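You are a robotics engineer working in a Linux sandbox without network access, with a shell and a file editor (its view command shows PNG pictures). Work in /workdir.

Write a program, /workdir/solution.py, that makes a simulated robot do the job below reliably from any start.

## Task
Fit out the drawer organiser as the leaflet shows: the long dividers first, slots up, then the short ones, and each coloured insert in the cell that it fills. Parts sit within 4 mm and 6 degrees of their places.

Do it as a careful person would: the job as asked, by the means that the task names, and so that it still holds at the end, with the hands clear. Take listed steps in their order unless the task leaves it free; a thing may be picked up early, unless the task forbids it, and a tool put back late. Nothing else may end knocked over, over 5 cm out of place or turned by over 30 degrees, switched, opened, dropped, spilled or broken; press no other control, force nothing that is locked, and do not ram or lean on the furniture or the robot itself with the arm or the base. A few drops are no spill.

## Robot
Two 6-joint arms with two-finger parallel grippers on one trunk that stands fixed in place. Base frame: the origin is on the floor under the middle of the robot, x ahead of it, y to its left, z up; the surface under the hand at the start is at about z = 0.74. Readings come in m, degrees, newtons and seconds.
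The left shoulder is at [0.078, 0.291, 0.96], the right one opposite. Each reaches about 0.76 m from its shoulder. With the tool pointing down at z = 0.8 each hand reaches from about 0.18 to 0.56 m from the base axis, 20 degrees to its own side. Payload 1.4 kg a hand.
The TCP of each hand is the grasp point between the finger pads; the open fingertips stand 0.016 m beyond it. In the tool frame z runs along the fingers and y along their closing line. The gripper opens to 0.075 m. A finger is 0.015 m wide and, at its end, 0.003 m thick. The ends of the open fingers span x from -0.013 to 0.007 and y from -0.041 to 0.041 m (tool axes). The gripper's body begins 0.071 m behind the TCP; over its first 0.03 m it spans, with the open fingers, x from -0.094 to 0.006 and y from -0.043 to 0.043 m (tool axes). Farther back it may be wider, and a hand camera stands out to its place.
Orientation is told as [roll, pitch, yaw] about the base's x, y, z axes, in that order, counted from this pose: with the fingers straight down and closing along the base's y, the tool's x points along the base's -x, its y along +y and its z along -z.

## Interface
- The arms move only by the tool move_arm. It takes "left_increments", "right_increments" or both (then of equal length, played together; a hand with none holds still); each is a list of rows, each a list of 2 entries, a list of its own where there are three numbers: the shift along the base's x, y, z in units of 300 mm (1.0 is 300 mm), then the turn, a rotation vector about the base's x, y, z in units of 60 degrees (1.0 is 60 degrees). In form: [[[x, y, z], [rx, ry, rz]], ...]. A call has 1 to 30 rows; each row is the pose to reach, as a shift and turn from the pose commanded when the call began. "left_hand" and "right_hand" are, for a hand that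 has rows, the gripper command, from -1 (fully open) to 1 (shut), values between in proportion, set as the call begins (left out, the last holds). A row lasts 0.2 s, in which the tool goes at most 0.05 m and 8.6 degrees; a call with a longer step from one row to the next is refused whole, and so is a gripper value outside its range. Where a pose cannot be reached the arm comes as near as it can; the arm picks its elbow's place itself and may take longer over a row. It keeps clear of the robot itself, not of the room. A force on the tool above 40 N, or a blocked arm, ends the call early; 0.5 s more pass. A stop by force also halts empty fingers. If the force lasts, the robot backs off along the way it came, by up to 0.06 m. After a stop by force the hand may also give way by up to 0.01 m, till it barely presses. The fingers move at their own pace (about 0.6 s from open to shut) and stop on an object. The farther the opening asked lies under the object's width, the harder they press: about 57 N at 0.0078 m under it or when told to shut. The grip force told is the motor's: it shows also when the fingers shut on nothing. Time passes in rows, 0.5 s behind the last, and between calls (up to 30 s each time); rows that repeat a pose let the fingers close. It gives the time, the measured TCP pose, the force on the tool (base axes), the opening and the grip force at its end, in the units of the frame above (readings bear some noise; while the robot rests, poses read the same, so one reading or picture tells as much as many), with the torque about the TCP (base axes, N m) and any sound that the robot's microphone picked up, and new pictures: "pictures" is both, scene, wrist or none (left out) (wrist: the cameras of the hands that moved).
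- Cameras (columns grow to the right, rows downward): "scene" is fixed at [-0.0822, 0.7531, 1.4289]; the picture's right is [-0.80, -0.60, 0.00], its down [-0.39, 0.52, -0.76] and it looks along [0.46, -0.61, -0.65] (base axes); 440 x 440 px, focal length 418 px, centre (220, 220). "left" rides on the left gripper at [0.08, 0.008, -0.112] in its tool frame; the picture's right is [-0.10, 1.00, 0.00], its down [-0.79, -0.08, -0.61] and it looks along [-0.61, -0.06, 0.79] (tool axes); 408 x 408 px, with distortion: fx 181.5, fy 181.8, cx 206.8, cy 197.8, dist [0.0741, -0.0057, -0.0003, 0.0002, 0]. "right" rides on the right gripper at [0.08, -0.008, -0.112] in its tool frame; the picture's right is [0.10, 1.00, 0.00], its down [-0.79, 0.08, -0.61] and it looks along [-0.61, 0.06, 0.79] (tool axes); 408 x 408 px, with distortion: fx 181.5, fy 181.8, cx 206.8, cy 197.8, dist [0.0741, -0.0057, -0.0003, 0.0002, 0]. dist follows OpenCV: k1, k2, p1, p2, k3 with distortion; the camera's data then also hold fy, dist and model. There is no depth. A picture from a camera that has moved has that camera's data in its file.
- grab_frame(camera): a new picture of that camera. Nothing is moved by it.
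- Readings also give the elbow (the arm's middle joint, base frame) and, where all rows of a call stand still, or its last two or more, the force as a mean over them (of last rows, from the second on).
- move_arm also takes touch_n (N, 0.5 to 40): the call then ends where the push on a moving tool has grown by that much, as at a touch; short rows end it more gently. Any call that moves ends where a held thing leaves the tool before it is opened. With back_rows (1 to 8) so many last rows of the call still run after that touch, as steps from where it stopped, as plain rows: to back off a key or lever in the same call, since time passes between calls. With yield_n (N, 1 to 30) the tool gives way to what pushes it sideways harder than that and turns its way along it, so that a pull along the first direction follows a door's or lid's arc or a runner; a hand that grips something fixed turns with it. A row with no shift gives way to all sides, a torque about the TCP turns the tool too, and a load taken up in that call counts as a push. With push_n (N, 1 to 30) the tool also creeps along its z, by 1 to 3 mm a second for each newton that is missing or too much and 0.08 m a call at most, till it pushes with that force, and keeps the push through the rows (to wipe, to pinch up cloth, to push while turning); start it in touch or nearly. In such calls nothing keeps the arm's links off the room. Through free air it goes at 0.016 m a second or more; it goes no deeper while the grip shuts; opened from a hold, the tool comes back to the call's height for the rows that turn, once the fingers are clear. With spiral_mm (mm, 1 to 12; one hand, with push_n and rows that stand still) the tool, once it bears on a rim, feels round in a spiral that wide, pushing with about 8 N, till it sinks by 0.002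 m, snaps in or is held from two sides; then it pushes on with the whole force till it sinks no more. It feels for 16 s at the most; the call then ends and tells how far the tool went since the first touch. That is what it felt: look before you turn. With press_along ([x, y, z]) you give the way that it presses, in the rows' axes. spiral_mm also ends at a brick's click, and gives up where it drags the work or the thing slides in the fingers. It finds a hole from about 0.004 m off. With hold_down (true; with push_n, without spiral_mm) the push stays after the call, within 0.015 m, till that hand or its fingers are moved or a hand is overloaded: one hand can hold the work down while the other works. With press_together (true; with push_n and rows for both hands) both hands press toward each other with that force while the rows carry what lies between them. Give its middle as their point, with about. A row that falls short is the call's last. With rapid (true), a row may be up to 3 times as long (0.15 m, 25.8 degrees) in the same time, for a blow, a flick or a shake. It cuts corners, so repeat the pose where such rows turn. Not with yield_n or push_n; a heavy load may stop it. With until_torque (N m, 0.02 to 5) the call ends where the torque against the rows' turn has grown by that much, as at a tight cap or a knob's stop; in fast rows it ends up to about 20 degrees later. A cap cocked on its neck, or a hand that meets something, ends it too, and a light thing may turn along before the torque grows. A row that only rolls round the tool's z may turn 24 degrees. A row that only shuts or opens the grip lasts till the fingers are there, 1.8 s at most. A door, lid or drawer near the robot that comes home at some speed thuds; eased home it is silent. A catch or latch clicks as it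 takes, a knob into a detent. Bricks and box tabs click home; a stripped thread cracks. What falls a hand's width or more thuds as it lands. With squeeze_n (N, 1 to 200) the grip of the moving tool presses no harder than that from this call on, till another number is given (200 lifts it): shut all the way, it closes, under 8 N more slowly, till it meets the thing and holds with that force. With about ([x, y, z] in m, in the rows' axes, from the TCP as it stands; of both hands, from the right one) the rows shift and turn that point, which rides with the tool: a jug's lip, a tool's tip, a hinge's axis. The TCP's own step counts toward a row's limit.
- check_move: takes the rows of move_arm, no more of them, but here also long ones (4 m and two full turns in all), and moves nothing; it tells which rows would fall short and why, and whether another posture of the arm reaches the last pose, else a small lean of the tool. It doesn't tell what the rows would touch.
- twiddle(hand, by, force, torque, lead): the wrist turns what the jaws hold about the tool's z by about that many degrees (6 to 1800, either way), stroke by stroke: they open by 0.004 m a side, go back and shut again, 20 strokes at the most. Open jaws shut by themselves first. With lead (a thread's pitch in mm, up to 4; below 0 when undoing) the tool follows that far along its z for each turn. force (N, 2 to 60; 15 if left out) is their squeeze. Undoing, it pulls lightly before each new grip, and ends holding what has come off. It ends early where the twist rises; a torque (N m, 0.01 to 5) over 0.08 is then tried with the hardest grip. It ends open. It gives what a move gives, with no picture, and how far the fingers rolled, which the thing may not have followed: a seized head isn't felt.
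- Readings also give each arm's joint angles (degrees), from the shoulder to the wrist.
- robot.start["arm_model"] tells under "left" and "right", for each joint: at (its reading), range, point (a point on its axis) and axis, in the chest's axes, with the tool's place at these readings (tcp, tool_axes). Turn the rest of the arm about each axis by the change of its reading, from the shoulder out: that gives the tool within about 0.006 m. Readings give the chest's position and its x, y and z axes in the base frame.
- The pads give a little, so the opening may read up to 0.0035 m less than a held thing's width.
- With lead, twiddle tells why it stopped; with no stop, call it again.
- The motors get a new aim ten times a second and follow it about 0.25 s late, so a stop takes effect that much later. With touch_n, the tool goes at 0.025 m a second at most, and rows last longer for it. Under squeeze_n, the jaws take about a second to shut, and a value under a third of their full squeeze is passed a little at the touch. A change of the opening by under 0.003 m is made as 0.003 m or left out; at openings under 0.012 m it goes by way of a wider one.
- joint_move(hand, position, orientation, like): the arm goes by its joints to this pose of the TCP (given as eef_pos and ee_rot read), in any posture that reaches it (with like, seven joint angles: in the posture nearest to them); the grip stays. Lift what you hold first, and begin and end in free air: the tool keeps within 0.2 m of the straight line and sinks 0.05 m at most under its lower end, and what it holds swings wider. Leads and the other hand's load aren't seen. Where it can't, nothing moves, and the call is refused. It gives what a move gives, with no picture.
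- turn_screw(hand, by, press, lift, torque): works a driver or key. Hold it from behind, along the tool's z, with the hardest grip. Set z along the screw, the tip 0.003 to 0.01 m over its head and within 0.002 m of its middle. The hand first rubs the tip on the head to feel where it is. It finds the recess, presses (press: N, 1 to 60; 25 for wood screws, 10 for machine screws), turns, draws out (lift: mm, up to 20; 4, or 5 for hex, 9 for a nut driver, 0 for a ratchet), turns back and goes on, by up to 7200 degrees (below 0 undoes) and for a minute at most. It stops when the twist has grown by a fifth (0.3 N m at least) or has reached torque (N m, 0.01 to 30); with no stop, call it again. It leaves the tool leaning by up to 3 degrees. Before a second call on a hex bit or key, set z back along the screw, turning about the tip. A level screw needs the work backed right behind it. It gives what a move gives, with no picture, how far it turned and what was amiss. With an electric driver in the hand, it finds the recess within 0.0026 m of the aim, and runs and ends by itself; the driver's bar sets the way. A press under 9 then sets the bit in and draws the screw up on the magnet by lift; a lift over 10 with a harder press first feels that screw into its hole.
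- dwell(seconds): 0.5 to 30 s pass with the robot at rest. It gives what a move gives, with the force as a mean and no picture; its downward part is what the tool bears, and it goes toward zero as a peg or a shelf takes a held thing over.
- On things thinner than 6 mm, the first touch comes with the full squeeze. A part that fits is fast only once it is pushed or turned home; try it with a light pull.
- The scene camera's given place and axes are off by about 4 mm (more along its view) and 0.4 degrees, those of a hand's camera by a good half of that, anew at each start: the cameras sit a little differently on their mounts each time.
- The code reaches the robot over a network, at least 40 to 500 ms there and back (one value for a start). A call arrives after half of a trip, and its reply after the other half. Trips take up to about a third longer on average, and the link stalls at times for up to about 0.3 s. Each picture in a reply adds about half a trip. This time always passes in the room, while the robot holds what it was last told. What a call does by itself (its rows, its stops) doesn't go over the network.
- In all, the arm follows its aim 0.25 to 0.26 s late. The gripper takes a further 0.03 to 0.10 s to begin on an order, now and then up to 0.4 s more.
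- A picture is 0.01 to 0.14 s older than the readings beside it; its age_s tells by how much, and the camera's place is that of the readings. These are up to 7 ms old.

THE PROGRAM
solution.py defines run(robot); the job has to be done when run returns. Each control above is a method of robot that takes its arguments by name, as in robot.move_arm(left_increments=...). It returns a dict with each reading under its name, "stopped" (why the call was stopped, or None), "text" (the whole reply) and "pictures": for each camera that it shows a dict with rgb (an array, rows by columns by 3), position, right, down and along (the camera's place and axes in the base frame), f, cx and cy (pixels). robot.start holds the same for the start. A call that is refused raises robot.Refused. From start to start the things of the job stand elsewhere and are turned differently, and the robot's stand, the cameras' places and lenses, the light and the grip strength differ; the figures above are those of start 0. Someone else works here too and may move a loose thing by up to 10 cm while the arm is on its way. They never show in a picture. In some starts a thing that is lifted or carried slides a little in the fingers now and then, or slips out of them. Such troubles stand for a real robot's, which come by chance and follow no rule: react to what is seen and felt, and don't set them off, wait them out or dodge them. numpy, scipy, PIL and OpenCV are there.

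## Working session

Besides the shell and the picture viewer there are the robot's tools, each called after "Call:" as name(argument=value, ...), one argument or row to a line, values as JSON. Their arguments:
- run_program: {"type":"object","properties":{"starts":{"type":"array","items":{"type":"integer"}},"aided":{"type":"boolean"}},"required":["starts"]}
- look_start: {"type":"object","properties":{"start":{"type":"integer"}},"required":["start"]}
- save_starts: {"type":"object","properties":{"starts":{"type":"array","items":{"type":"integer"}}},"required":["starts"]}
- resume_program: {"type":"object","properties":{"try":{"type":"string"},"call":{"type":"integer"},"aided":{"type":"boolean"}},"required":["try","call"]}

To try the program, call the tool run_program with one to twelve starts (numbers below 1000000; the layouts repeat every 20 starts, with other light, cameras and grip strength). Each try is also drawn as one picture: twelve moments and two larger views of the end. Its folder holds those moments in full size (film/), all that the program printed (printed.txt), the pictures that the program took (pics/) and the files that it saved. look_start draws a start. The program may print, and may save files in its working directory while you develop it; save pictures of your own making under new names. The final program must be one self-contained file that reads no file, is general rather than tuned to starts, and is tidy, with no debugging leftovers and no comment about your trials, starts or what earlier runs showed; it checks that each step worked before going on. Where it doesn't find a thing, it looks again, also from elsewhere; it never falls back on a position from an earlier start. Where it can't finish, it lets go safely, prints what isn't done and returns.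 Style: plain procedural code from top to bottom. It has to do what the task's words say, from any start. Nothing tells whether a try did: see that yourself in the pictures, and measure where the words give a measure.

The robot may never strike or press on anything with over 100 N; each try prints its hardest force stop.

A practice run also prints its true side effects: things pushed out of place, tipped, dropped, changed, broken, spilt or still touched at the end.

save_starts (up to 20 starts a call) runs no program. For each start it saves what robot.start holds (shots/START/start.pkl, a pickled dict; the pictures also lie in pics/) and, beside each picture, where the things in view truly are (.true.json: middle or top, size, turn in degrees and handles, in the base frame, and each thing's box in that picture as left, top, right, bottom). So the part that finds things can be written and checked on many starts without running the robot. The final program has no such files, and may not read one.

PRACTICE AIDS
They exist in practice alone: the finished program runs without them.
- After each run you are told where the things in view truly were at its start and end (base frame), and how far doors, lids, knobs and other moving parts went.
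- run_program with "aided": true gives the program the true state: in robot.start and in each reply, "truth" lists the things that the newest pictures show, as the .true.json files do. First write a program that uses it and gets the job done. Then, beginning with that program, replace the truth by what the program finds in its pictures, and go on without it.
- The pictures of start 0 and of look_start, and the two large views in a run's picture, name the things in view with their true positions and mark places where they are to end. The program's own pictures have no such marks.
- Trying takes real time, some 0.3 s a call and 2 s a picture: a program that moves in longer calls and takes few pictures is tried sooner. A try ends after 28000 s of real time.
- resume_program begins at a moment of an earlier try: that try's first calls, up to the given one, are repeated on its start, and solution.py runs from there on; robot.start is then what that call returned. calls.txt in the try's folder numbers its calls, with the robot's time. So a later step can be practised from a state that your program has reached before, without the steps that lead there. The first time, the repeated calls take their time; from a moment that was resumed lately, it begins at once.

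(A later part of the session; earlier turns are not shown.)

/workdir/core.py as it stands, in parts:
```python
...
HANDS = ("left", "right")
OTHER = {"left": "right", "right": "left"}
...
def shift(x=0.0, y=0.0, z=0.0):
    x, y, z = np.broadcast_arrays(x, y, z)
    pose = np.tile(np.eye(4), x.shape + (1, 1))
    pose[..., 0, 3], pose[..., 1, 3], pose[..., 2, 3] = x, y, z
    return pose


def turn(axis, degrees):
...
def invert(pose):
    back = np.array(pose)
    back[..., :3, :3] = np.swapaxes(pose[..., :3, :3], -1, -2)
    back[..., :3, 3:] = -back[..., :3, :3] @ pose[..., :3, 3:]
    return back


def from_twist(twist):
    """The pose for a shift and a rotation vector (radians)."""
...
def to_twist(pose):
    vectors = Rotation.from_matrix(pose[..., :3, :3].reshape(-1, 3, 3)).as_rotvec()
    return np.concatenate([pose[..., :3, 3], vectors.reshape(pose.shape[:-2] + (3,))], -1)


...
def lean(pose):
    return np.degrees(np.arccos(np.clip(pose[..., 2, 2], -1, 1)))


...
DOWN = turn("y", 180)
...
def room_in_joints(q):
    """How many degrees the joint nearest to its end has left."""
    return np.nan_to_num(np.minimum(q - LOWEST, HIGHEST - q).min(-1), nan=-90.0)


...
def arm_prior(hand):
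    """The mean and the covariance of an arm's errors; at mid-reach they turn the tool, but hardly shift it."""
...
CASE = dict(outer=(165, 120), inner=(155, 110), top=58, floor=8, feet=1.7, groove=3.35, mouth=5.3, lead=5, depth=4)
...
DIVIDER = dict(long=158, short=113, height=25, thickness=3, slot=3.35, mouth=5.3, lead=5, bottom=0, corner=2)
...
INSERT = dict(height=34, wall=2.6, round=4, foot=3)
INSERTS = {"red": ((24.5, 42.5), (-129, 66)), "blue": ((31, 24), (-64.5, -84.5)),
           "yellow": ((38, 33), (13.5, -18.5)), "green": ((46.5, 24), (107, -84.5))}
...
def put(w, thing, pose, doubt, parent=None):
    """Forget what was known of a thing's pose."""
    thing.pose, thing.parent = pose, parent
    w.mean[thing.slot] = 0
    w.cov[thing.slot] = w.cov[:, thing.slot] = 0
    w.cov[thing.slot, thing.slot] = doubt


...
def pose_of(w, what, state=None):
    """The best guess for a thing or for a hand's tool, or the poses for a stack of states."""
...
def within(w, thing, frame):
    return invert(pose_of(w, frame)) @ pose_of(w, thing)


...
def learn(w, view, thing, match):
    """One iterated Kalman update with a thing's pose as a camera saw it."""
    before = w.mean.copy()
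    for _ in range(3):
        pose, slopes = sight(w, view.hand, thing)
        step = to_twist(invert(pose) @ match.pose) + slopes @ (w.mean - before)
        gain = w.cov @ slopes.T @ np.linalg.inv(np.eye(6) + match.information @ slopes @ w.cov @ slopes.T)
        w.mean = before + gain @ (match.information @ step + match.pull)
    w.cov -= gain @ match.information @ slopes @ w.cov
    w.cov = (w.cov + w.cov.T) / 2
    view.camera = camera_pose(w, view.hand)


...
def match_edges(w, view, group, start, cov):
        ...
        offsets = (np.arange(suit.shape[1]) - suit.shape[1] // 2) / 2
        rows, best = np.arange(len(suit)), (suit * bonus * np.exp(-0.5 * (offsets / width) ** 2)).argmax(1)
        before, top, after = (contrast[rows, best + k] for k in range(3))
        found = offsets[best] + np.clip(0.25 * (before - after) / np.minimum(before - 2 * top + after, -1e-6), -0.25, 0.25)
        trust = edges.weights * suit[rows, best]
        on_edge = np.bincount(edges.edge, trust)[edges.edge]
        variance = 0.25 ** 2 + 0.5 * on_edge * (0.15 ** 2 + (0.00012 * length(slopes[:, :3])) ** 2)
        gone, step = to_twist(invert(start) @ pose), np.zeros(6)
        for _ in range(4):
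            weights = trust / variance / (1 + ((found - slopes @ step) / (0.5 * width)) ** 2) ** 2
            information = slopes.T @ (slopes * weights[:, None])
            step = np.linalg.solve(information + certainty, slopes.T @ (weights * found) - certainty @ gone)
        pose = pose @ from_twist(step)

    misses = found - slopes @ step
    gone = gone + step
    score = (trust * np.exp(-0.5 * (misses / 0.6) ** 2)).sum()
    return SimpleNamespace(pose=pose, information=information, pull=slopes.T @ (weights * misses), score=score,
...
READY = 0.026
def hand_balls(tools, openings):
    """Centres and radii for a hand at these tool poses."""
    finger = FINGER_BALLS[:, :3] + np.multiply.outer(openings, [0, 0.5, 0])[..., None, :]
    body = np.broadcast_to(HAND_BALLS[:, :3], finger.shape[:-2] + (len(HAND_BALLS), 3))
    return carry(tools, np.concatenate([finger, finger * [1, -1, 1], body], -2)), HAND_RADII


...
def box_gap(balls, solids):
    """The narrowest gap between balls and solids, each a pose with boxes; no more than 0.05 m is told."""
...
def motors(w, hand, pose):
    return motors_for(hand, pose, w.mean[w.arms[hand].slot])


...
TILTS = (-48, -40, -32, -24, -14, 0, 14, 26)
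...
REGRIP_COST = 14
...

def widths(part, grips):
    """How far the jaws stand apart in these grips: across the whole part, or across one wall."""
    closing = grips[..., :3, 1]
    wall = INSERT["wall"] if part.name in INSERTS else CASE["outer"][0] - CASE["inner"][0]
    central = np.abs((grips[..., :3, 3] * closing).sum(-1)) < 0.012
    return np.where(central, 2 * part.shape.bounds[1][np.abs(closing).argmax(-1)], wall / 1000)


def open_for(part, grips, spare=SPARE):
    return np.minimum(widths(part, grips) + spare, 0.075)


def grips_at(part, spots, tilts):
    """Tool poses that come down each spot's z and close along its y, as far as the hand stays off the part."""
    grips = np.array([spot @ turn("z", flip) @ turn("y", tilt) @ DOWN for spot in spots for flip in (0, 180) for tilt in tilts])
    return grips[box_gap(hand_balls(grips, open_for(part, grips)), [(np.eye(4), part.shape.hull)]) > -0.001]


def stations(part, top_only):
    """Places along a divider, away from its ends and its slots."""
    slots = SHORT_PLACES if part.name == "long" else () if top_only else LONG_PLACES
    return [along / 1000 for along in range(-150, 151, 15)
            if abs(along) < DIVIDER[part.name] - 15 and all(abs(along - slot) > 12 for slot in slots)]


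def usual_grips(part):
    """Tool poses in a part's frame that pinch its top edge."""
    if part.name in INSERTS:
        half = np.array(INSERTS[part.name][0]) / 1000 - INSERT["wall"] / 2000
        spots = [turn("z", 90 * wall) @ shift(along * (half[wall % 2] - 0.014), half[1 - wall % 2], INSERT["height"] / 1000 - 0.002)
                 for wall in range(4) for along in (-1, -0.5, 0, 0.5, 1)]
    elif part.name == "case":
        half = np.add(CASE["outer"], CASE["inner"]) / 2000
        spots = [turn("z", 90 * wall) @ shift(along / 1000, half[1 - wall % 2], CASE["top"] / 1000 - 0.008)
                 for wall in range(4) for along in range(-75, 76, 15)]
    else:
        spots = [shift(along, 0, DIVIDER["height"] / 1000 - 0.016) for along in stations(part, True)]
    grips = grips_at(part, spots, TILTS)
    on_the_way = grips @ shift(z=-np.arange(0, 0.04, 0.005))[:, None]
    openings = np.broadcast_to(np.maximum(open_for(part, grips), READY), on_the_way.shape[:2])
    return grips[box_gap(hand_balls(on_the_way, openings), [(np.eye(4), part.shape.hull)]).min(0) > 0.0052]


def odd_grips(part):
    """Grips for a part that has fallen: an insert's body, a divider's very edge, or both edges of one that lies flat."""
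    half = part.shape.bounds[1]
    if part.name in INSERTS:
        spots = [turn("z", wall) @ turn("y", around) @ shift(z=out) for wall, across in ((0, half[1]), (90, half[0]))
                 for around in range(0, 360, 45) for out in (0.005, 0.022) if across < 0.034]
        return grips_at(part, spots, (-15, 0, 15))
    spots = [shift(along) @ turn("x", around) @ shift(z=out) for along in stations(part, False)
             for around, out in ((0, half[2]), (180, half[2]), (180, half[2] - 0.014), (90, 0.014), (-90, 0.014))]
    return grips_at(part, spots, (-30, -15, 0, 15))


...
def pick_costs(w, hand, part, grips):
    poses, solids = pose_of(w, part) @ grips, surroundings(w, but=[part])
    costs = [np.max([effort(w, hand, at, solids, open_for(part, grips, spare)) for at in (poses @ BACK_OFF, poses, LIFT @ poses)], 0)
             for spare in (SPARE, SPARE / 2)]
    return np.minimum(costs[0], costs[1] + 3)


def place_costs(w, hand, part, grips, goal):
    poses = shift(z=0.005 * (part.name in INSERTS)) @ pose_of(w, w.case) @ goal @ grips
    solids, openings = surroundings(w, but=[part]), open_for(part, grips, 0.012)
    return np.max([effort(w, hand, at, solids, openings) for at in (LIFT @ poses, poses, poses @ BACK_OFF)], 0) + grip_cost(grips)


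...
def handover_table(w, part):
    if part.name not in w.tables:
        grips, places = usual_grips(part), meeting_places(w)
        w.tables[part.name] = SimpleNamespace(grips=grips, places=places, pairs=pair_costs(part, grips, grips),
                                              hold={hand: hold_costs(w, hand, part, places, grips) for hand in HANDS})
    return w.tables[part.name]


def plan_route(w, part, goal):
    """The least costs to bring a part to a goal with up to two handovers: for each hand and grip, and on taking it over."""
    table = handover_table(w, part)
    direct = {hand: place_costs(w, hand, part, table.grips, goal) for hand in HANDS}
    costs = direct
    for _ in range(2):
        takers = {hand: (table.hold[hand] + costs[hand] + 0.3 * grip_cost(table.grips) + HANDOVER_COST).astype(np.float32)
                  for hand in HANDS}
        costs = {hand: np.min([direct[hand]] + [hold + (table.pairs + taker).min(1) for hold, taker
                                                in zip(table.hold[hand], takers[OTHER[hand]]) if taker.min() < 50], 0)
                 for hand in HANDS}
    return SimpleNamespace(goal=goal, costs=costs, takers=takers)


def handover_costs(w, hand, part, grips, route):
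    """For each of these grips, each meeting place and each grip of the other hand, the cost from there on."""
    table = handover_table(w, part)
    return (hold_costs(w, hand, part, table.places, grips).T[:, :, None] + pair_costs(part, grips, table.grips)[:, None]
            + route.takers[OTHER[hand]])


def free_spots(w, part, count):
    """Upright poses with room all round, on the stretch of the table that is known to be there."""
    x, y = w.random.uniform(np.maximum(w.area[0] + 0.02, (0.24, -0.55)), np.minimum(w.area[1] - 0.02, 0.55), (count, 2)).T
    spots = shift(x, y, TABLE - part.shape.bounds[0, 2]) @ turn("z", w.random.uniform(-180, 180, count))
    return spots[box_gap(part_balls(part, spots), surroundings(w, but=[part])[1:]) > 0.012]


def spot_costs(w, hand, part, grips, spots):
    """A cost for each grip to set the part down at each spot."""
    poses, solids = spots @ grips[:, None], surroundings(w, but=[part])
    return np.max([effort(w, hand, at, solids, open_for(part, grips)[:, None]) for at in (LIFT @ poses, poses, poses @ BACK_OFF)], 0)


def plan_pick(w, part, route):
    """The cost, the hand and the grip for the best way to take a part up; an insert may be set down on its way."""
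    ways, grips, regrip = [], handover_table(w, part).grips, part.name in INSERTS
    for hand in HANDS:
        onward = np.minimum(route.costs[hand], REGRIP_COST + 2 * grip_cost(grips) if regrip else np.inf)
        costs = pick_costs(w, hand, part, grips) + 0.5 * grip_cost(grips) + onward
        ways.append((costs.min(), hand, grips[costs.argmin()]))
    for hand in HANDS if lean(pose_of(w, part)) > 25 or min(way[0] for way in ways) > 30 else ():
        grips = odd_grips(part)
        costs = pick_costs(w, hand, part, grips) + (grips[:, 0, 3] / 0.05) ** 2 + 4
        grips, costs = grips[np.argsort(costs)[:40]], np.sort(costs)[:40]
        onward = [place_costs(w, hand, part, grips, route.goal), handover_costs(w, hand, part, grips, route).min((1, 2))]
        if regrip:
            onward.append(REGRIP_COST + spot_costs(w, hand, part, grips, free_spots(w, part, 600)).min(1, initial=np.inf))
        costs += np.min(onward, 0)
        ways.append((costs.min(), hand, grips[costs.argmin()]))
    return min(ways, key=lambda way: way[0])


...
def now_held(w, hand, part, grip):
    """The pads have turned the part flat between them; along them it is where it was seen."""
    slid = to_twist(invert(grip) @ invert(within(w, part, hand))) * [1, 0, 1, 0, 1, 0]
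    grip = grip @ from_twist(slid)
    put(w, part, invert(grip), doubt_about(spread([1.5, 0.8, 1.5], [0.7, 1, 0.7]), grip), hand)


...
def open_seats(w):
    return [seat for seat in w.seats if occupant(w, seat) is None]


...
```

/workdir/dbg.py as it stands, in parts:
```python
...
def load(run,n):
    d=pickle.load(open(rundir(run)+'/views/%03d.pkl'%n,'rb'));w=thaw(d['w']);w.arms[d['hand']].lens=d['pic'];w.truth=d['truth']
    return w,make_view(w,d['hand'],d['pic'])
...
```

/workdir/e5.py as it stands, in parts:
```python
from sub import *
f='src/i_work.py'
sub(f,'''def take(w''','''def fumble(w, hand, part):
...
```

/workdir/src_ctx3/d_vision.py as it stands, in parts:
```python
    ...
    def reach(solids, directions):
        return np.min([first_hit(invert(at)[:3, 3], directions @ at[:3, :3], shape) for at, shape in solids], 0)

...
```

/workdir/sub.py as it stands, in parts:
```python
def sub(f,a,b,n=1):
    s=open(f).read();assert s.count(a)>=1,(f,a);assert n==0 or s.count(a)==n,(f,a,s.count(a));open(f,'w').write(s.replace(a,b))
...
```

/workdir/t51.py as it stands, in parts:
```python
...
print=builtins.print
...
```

```bash
cd /workdir
cat > t53.py <<'EOF'
import pickle,sys,core,time
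from core import *
np.set_printoptions(precision=3,suppress=True,linewidth=200)
LAY=pickle.load(open('layouts.pkl','rb'))
print([T['leaflet'] for T in LAY if 'leaflet' in T][0],[T['bin board']['size'] for T in LAY if 'bin board' in T][:3])
w,part=pickle.load(open('mk/12.pkl','rb'));T=handover_table(w,part)
print(w.furniture[3][0][:3,3])
full=list(w.furniture)
for name,f in (('as is',full),('no leaflet',full[:3])):
    w.furniture=f;c=pick_costs(w,'right',part,T.grips);print(name,np.sort(c)[:5],np.sort(pick_costs(w,'right',part,odd_grips(part)))[:3])
q=motors(w,'right',pose_of(w,part)@T.grips);print(np.sort(room_in_joints(q))[::-1][:12])
ug=core.usual_grips
def usual(part):
    g=ug(part)
    if part.name in DIVIDER:
        spots=[shift(a)@turn('x',180)@shift(z=.009) for a in stations(part,False)[::2]]
        g=np.concatenate([g,grips_at(part,spots,(-32,-14,0,14))])
    return g
core.usual_grips=usual
for s in (18,19,21,23):
    w,part=pickle.load(open(f'mk/{s}.pkl','rb'));w.tables.clear();t=time.time();T=handover_table(w,part);t=time.time()-t;p=pick_costs(w,'left',part,T.grips)
    step={h:np.min([a[:,None]+T.pairs+b for a,b in zip(T.hold[h],T.hold[OTHER[h]])],0) for h in HANDS}
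    r=(p[:,None]+step['left']).min(0);l=(r[:,None]+step['right']).min(0);r3=(l[:,None]+step['left']).min(0);l4=(r3[:,None]+step['right']).min(0)
    for seat in open_seats(w):
        if seat.kind=='short':
            c={h:place_costs(w,h,part,T.grips,seat.goals[0]) for h in HANDS}
            print(s,len(T.grips),'%.1fs'%t,'seat',seat.goals[0][0,3],['%.1f'%(a+c[h]).min() for a,h in zip((p,r,l,r3,l4),HANDS*3)])
EOF
python3 t53.py
```

```text
{'name': 'leaflet', 'centre': [0.722, 0.057, 0.873], 'size': [0.42, 0.193, 0.265], 'yaw': -90.0, 'tilt': 0, 'foot_top_z': [0.74, 1.005], 'box': [106, 224, 299, 388]} [[0.23, 0.25, 0.009], [0.23, 0.25, 0.009], [0.23, 0.25, 0.009]]
[ 0.618 -0.059  0.74 ]
as is [inf inf inf inf inf] [inf inf inf]
no leaflet [inf inf inf inf inf] [inf inf inf]
[ 15.378 -90.    -90.    -90.    -90.    -90.    -90.    -90.    -90.    -90.    -90.    -90.   ]
18 224 5.3s seat -0.029 ['inf', 'inf', '18.8', '10.5', '5.3']
18 224 5.3s seat 0.056 ['inf', 'inf', 'inf', '10.5', 'inf']
19 224 4.9s seat 0.056 ['inf', 'inf', 'inf', 'inf', '5.9']
21 224 4.6s seat -0.029 ['inf', 'inf', '6.3', '6.0', '4.3']
21 224 4.6s seat 0.056 ['inf', 'inf', 'inf', '7.2', 'inf']
23 224 5.1s seat -0.029 ['inf', 'inf', 'inf', '12.0', '12.7']
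23 224 5.1s seat 0.056 ['inf', 'inf', 'inf', 'inf', '14.1']
```

```bash
cd /workdir
cat > t54.py <<'EOF'
import pickle,sys,core,time
from core import *
np.set_printoptions(precision=3,suppress=True,linewidth=200)
ug=core.usual_grips;mp=core.meeting_places
def variant(name):
    def usual(part):
        g=ug(part)
        if name[0]=='a': spots=[shift(a)@turn('x',180)@shift(z=.009) for a in stations(part,False)[::2]];return np.concatenate([g,grips_at(part,spots,(-45,-20,0,20))])
        if name[0]=='b': spots=[shift(a)@turn('x',180)@shift(z=.009) for a in (-.035,0,.04)];return np.concatenate([g,grips_at(part,spots,(-45,-30,-15,0,15))])
        if name[0]=='c':
            spots=[turn('y',e*90)@shift(x*e,0,DIVIDER[part.name]/1000-.016) for e in(-1,1) for x in(0,.01)];return np.concatenate([g,grips_at(part,spots,(-45,-25,0,25))])
    def places(w):
        p=mp(w)
        if name[1]=='1': return p
        n=600;d=lambda a,b:w.random.uniform(a,b,n);P=shift(d(.34,.5),d(-.1,.1),d(.9,1.05))
        if name[1]=='2': P[:,:3,:3]=Rotation.random(n,random_state=1).as_matrix()
        if name[1]=='3': P=P@turn('z',d(-25,25))@turn('x',w.random.choice([-90,90],n)+d(-25,25))@turn('z',d(-180,180))
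        return np.concatenate([p,P])
    core.usual_grips,core.meeting_places=usual,places
for name in sys.argv[1:]:
  variant(name);T=None
  for s in (18,19,21,23):
    w,part=pickle.load(open(f'mk/{s}.pkl','rb'));w.tables.clear()
    if T is None:
        t=time.time();T=handover_table(w,part);t=time.time()-t
        step={'left':np.min([a[:,None]+T.pairs+b for a,b in zip(T.hold['left'],T.hold['right'])],0)};step['right']=step['left'].T
        print(name,len(T.grips),'%.1fs'%t)
    p=pick_costs(w,'left',part,T.grips)
    r=(p[:,None]+step['left']).min(0);l=(r[:,None]+step['right']).min(0);r3=(l[:,None]+step['left']).min(0);l4=(r3[:,None]+step['right']).min(0)
    print('  ',s,[' '.join('%.1f'%(a+place_costs(w,h,part,T.grips,seat.goals[0])).min() for a,h in zip((l,r3,l4),HANDS*3)) for seat in open_seats(w) if seat.kind=='short'],flush=True)
EOF
export OMP_NUM_THREADS=1 OPENBLAS_NUM_THREADS=1; (python3 t54.py a1 a2 a3 c1 > o1.txt 2>&1 & python3 t54.py b1 b2 b3 c2 > o2.txt 2>&1; wait); cat o1.txt o2.txt
```

```text
a1 220 5.6s
   18 ['12.4 9.8 5.3', 'inf 9.8 inf']
   19 ['21.3 242.5 5.8']
   21 ['11.0 10.5 5.3', 'inf 11.6 inf']
   23 ['13.5 10.6 5.1', '13.3 inf 6.0']
a2 220 8.2s
   18 ['5.4 4.1 4.0', 'inf 4.4 inf']
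   19 ['5.8 236.2 4.6']
   21 ['4.2 4.1 3.8', 'inf 5.3 inf']
   23 ['4.3 4.2 3.6', '6.1 inf 4.8']
a3 220 8.5s
   18 ['3.6 2.6 3.1', 'inf 3.2 inf']
   19 ['4.5 235.0 3.7']
   21 ['3.4 2.6 3.0', 'inf 4.5 inf']
   23 ['2.7 3.1 2.4', '4.6 inf 3.9']
c1 216 4.2s
   18 ['2.1 1.7 1.9', 'inf 2.1 inf']
   19 ['2.8 233.6 2.5']
   21 ['1.9 1.7 1.8', 'inf 2.9 inf']
   23 ['1.1 1.8 1.1', '2.8 inf 2.8']
b1 212 5.1s
   18 ['12.4 10.7 5.3', 'inf 11.0 inf']
   19 ['21.9 242.8 5.8']
   21 ['11.0 10.7 5.3', 'inf 11.6 inf']
   23 ['13.5 10.9 5.1', '13.3 inf 6.0']
b2 212 8.1s
   18 ['6.2 3.9 4.5', 'inf 4.9 inf']
   19 ['6.7 236.6 4.7']
   21 ['4.6 3.9 4.5', 'inf 5.7 inf']
   23 ['4.9 4.7 4.2', '6.9 inf 5.1']
b3 212 8.0s
   18 ['3.9 2.8 3.6', 'inf 3.9 inf']
   19 ['4.5 235.5 3.9']
   21 ['3.7 2.8 3.4', 'inf 4.5 inf']
   23 ['3.1 3.6 2.6', '4.8 inf 4.3']
c2 216 8.0s
   18 ['2.1 1.3 1.9', 'inf 2.1 inf']
   19 ['2.8 233.6 2.5']
   21 ['1.9 1.5 1.8', 'inf 2.9 inf']
   23 ['1.1 1.8 1.1', '2.8 inf 2.8']
```

```bash
cd /workdir && python3 - <<'EOF'
from sub import sub
f='src/h_plan.py'
sub(f,'''    """Tool poses in a part's frame that pinch its top edge."""''','''    """Tool poses in a part's frame that pinch its top edge, or an end of a divider."""''')
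sub(f,'''        spots = [shift(along, 0, DIVIDER["height"] / 1000 - 0.016) for along in stations(part, True)]
''','''        spots = [shift(along, 0, DIVIDER["height"] / 1000 - 0.016) for along in stations(part, True)]
        spots += [turn("y", end) @ shift(z=DIVIDER[part.name] / 1000 - 0.016) for end in (-90, 90)]
''')
sub(f,'with up to two handovers','with up to three handovers')
sub(f,'''    for _ in range(2):
        takers =''','''    for _ in range(3):
        takers =''')
sub('src/i_work.py','''    for _ in range(4):
        cost, handover =''','''    for _ in range(5):
        cost, handover =''')
EOF
python3 build.py dev_common.py dev_run.py
cat > t55.py <<'EOF'
import pickle,sys,core,time
from core import *
w,_=pickle.load(open('mk/12.pkl','rb'));w.furniture=w.furniture[:3]
for t in w.things: t.pose=None
w.mean[w.arms['right'].slot]=arm_prior('right')[0]
def rolled(part,rolls,tilts):
    half=np.array(INSERTS[part.name][0])/1000-INSERT['wall']/2000
    spots=[turn('z',90*wall)@shift(along*(half[wall%2]-.014),half[1-wall%2],INSERT['height']/1000-.002)@turn('x',-r) for wall in range(4) for along in(-.5,0,.5) for r in rolls]
    g=np.array([s@turn('z',f)@turn('y',t)@DOWN for s in spots for f in(0,180) for t in tilts])
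    return g
core.widths=lambda part,g:np.full(g.shape[:-2],.0026)
for part in w.inserts:
    U=usual_grips(part);sets={'usual':U}
    for name,rolls in (('r15',(15,)),('r25',(15,25))):
        g=rolled(part,rolls,(-32,-16,0,16));way=g@shift(z=-np.arange(0,.04,.005))[:,None]
        gap=box_gap(hand_balls(way,np.full(way.shape[:2],READY)),[(np.eye(4),part.shape.hull)]).min(0)
        print(part.name,name,len(g),'gaps',np.percentile(gap*1e3,[10,50,90,100]).round(1));sets[name]=np.concatenate([U,g[gap>.002]])
    for name,G in sets.items():
        row=[]
        for d in (.56,.58,.6,.62,.64,.66,.68):
            c=[]
            for yaw in range(0,180,10):
                put(w,part,shift(.06+d,-.3,.783)@turn('z',yaw),0);c.append(pick_costs(w,'right',part,G).min())
            row.append('%2d/%2d'%(np.sum(np.array(c)>15),np.isinf(c).sum()))
        print('  ',name.ljust(6),*row)
    part.pose=None
EOF
python3 t55.py
```

```text
red r15 96 gaps [-0.3  6.3  6.7  6.7]
red r25 192 gaps [-0.1  3.8  6.5  6.7]
   usual   0/ 0  0/ 0  1/ 0  7/ 7  9/ 9 11/11 18/13
   r15     0/ 0  0/ 0  1/ 0  3/ 3  7/ 5 11/11 18/13
   r25     0/ 0  0/ 0  0/ 0  0/ 0  1/ 1  5/ 3 16/ 9
blue r15 96 gaps [-0.5  5.6  6.7  6.7]
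blue r25 192 gaps [-0.3  3.8  6.5  6.7]
   usual   0/ 0  0/ 0  1/ 0  7/ 7  9/ 9 11/11 18/18
   r15     0/ 0  0/ 0  1/ 0  3/ 3  9/ 7 11/11 18/18
   r25     0/ 0  0/ 0  0/ 0  0/ 0  1/ 1  5/ 3 18/18
yellow r15 96 gaps [3.9 6.5 6.7 6.7]
yellow r25 192 gaps [3.1 4.1 6.5 6.7]
   usual   0/ 0  0/ 0  0/ 0  0/ 0  0/ 0  4/ 0 18/10
   r15     0/ 0  0/ 0  0/ 0  0/ 0  0/ 0  4/ 0 18/10
   r25     0/ 0  0/ 0  0/ 0  0/ 0  0/ 0  0/ 0 16/ 2
green r15 96 gaps [-0.5  6.3  6.7  6.7]
green r25 192 gaps [-0.3  3.8  6.5  6.7]
   usual   0/ 0  0/ 0  1/ 0  7/ 7  9/ 9 11/11 18/13
   r15     0/ 0  0/ 0  1/ 0  3/ 3  7/ 5 11/11 18/13
   r25     0/ 0  0/ 0  0/ 0  0/ 0  1/ 1  5/ 3 16/ 9
```

```bash
cd /workdir && python3 - <<'EOF'
from sub import sub
f='src/h_plan.py'
sub(f,'''    closing = grips[..., :3, 1]
    wall = INSERT["wall"] if part.name in INSERTS else CASE["outer"][0] - CASE["inner"][0]
    central = np.abs((grips[..., :3, 3] * closing).sum(-1)) < 0.012
    return np.where(central, 2 * part.shape.bounds[1][np.abs(closing).argmax(-1)], wall / 1000)
''','''    wall = INSERT["wall"] if part.name in INSERTS else CASE["outer"][0] - CASE["inner"][0]
    central = np.abs((grips[..., :3, 3] * faces(grips)).sum(-1)) < 0.012
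    return np.where(central, 2 * np.abs(faces(grips)) @ part.shape.bounds[1], wall / 1000)
''')
sub(f,'''def widths(part, grips):''','''def faces(grips):
    """The part's axis along which each grip closes, more or less."""
    closing = grips[..., :3, 1]
    return np.sign(closing) * np.eye(3)[np.abs(closing).argmax(-1)]


def rolled(grips, degrees):
    """Grips turned about the middle of the pads, so that the fingers lean across what they pinch."""
    return grips @ shift(z=0.007) @ turn("x", degrees) @ shift(z=-0.007)


def roll(grips):
    return -np.degrees(np.arcsin((faces(grips) * grips[..., :3, 2]).sum(-1)))


def squared(grips):
    """The grips as they are once the pads have turned the part flat between them."""
    return rolled(grips, -roll(grips))


def widths(part, grips):''')
sub(f,'''    grips = grips_at(part, spots, TILTS)
    on_the_way = grips @ shift(z=-np.arange(0, 0.04, 0.005))[:, None]
    openings = np.broadcast_to(np.maximum(open_for(part, grips), READY), on_the_way.shape[:2])
    return grips[box_gap(hand_balls(on_the_way, openings), [(np.eye(4), part.shape.hull)]).min(0) > 0.0052]
''','''    return with_room(part, grips_at(part, spots, TILTS), 0.0052)
''')
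sub(f,'''def stations(part, top_only):''','''def with_room(part, grips, least):
    """The grips in which the open hand keeps this far off the part all the way in."""
    on_the_way = grips @ shift(z=-np.arange(0, 0.04, 0.005))[:, None]
    openings = np.broadcast_to(np.maximum(open_for(part, grips), READY), on_the_way.shape[:2])
    return grips[box_gap(hand_balls(on_the_way, openings), [(np.eye(4), part.shape.hull)]).min(0) > least]


def stations(part, top_only):''')
sub(f,'''    """Grips for a part that has fallen: an insert's body, a divider's very edge, or both edges of one that lies flat."""
''','''    """Grips for a part that has fallen or is far off.

    An insert is taken by its body, or by a wall with the hand leaning outward, which tips it up as the jaws shut.
    A divider is taken by its very edge, or by both edges if it lies flat.
    """
''')
sub(f,'''        return grips_at(part, spots, (-15, 0, 15))
''','''        walls = usual_grips(part)
        walls = walls[lean(walls @ DOWN) < 28]
        outward = np.sign((faces(walls) * walls[:, :3, 3]).sum(1))
        return np.concatenate([grips_at(part, spots, (-15, 0, 15))]
                              + [with_room(part, rolled(walls, degrees * outward), 0.003) for degrees in (18, 26, 34)])
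''')
sub(f,'''(grips[:, 0, 3] / 0.05) ** 2 + 4
        grips, costs = grips[np.argsort(costs)[:40]], np.sort(costs)[:40]
        onward = [place_costs(w, hand, part, grips, route.goal), handover_costs(w, hand, part, grips, route).min((1, 2))]
        if regrip:
            onward.append(REGRIP_COST + spot_costs(w, hand, part, grips, free_spots(w, part, 600)).min(1, initial=np.inf))
''','''(grips[:, 0, 3] / 0.05) ** 2 + np.abs(roll(grips)) / 6 + 4
        grips, costs = grips[np.argsort(costs)[:40]], np.sort(costs)[:40]
        held = squared(grips)
        onward = [place_costs(w, hand, part, held, route.goal), handover_costs(w, hand, part, held, route).min((1, 2))]
        if regrip:
            onward.append(REGRIP_COST + spot_costs(w, hand, part, held, free_spots(w, part, 600)).min(1, initial=np.inf))
''')
sub('src/i_work.py','''    slid = to_twist(invert(grip) @ invert(within(w, part, hand))) * [1, 0, 1, 0, 1, 0]
    grip = grip @ from_twist(slid)
''','''    slid = to_twist(invert(grip) @ invert(within(w, part, hand))) * [1, 0, 1, 0, 1, 0]
    grip = squared(grip) @ from_twist(slid)
''')
EOF
python3 build.py dev_common.py dev_run.py
cat > t56.py <<'EOF'
import pickle,sys,core,time
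from core import *
w,_=pickle.load(open('mk/12.pkl','rb'));w.furniture=w.furniture[:3]
for t in w.things: t.pose=None
w.mean[w.arms['right'].slot]=arm_prior('right')[0]
for part in w.inserts:
    O=odd_grips(part);r=np.round(roll(O));G=np.concatenate([usual_grips(part),O]);row=[]
    R=O[np.abs(r)>1];S=squared(R)
    print(part.name,np.unique(r,return_counts=True),'sq err %.5f'%np.abs(roll(S)).max(),np.unique(widths(part,R)),'inward',((R[:,:3,2]*faces(R)).sum(1)*(R[:,:3,3]*faces(R)).sum(1)<0).all())
    for d in (.6,.62,.64,.66,.68,.7):
        c=[]
        for yaw in range(0,180,10):
            put(w,part,shift(.06+d,-.3,.783)@turn('z',yaw),0);c.append(pick_costs(w,'right',part,G).min())
        row.append('%2d/%2d'%(np.sum(np.array(c)>15),np.isinf(c).sum()))
    print('  ',*row);part.pose=None
EOF
export OMP_NUM_THREADS=1 OPENBLAS_NUM_THREADS=1; python3 t56.py;  (for s in 12 18 19; do python3 mock.py $s $((s+1)); done > o1.txt 2>&1 & for s in 21 23; do python3 mock.py $s $((s+1)); done > o2.txt 2>&1; wait); cat o1.txt o2.txt
```

```text
red (array([-34., -26., -18.,  -0.,  18.,  26.,  34.]), array([12, 28, 34, 96, 34, 28, 12])) sq err 0.00000 [0.0026] inward True
    0/ 0  0/ 0  0/ 0  4/ 4  7/ 5 13/11
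blue (array([-34., -26., -18.,   0.,  18.,  26.,  34.]), array([ 10,  22,  24, 192,  24,  22,  10])) sq err 0.00000 [0.0026] inward True
    0/ 0  0/ 0  0/ 0  0/ 0  4/ 0  8/ 4
yellow (array([-34., -26., -18.,  -0.,  18.,  26.,  34.]), array([12, 32, 38, 96, 38, 32, 12])) sq err 0.00000 [0.0026] inward True
    0/ 0  0/ 0  0/ 0  2/ 0  6/ 4 13/11
green (array([-34., -26., -18.,   0.,  18.,  26.,  34.]), array([12, 28, 36, 96, 36, 28, 12])) sq err 0.00000 [0.0026] inward True
    0/ 0  0/ 0  0/ 0  4/ 4  7/ 5 13/11
12 ok case 480,-59,93 > lR > lR > sR > sR > sR rR bR yR down:green !load -1 gL |60s
18 ok case 491,-16,-3 lL lL > > sL > > sL > > > sR rR bR yR gR |38s
19 ok case 554,-64,8 drag45 lL lL > sR > > sL > > sL rR bR yR gR drag-45 |42s
21 ok case 539,-16,-10 drag45 lL lL > > sL > > sL > > > sR rR bR yR gR drag-45 |39s
23 ok case 536,49,3 lL lL > > sL > > sL > > sL rR bR drag30 yR gR drag-30 |39s
```

```bash
cd /workdir && ls && wc -l src/*.py
```

```text
all_truth.txt
an1.py
an2.py
an3.py
build.py
cal
col.py
core.py
dbg.py
dev_common.py
dev_drop.py
dev_jit.py
dev_resume.py
dev_run.py
dev_settle.py
dev_slide.py
dev_survey.py
dev_x.py
e1.py
e2.py
e3.py
e4.py
e5.py
end033.txt
end034.txt
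explib.py
final_v1.py
fits.pkl
fits0.pkl
ik.py
kin.py
layouts.pkl
loc.pkl
m0.txt
m1.txt
meas.py
mk
mock.py
mont.py
o1.txt
o2.txt
pics
postures.pkl
runs
shots
solution.py
src
src_ctx2
src_ctx3
src_ctx4
src_ctx5
src_ctx6
src_ctx7
src_ctx8
src_run026
src_run031
src_run036
start0
sub.py
summ.py
t1.py
t10.py
t11.py
t12.py
t13.py
t14.py
t15.py
t16.py
t17.py
t18.py
t2.py
t20.py
t21.py
t22.py
t3.py
t30.py
t31.py
t32.py
t33.py
t34.py
t35.py
t36.py
t37.py
t38.py
t39.py
t4.py
t40.py
t41.py
t42.py
t43.py
t44.py
t45.py
t46.py
t47.py
t48.py
t49.py
t5.py
t50.py
t51.py
t52.py
t53.py
t54.py
t55.py
t56.py
t6.py
t7.py
t8.py
t9.py
v
vis0.py
xargs
   226 src/a_base.py
   143 src/b_shapes.py
   148 src/c_state.py
   219 src/d_vision.py
   133 src/e_body.py
   192 src/f_motion.py
   243 src/g_find.py
   135 src/gg_hunt.py
   278 src/h_plan.py
   406 src/i_work.py
  2123 total
```

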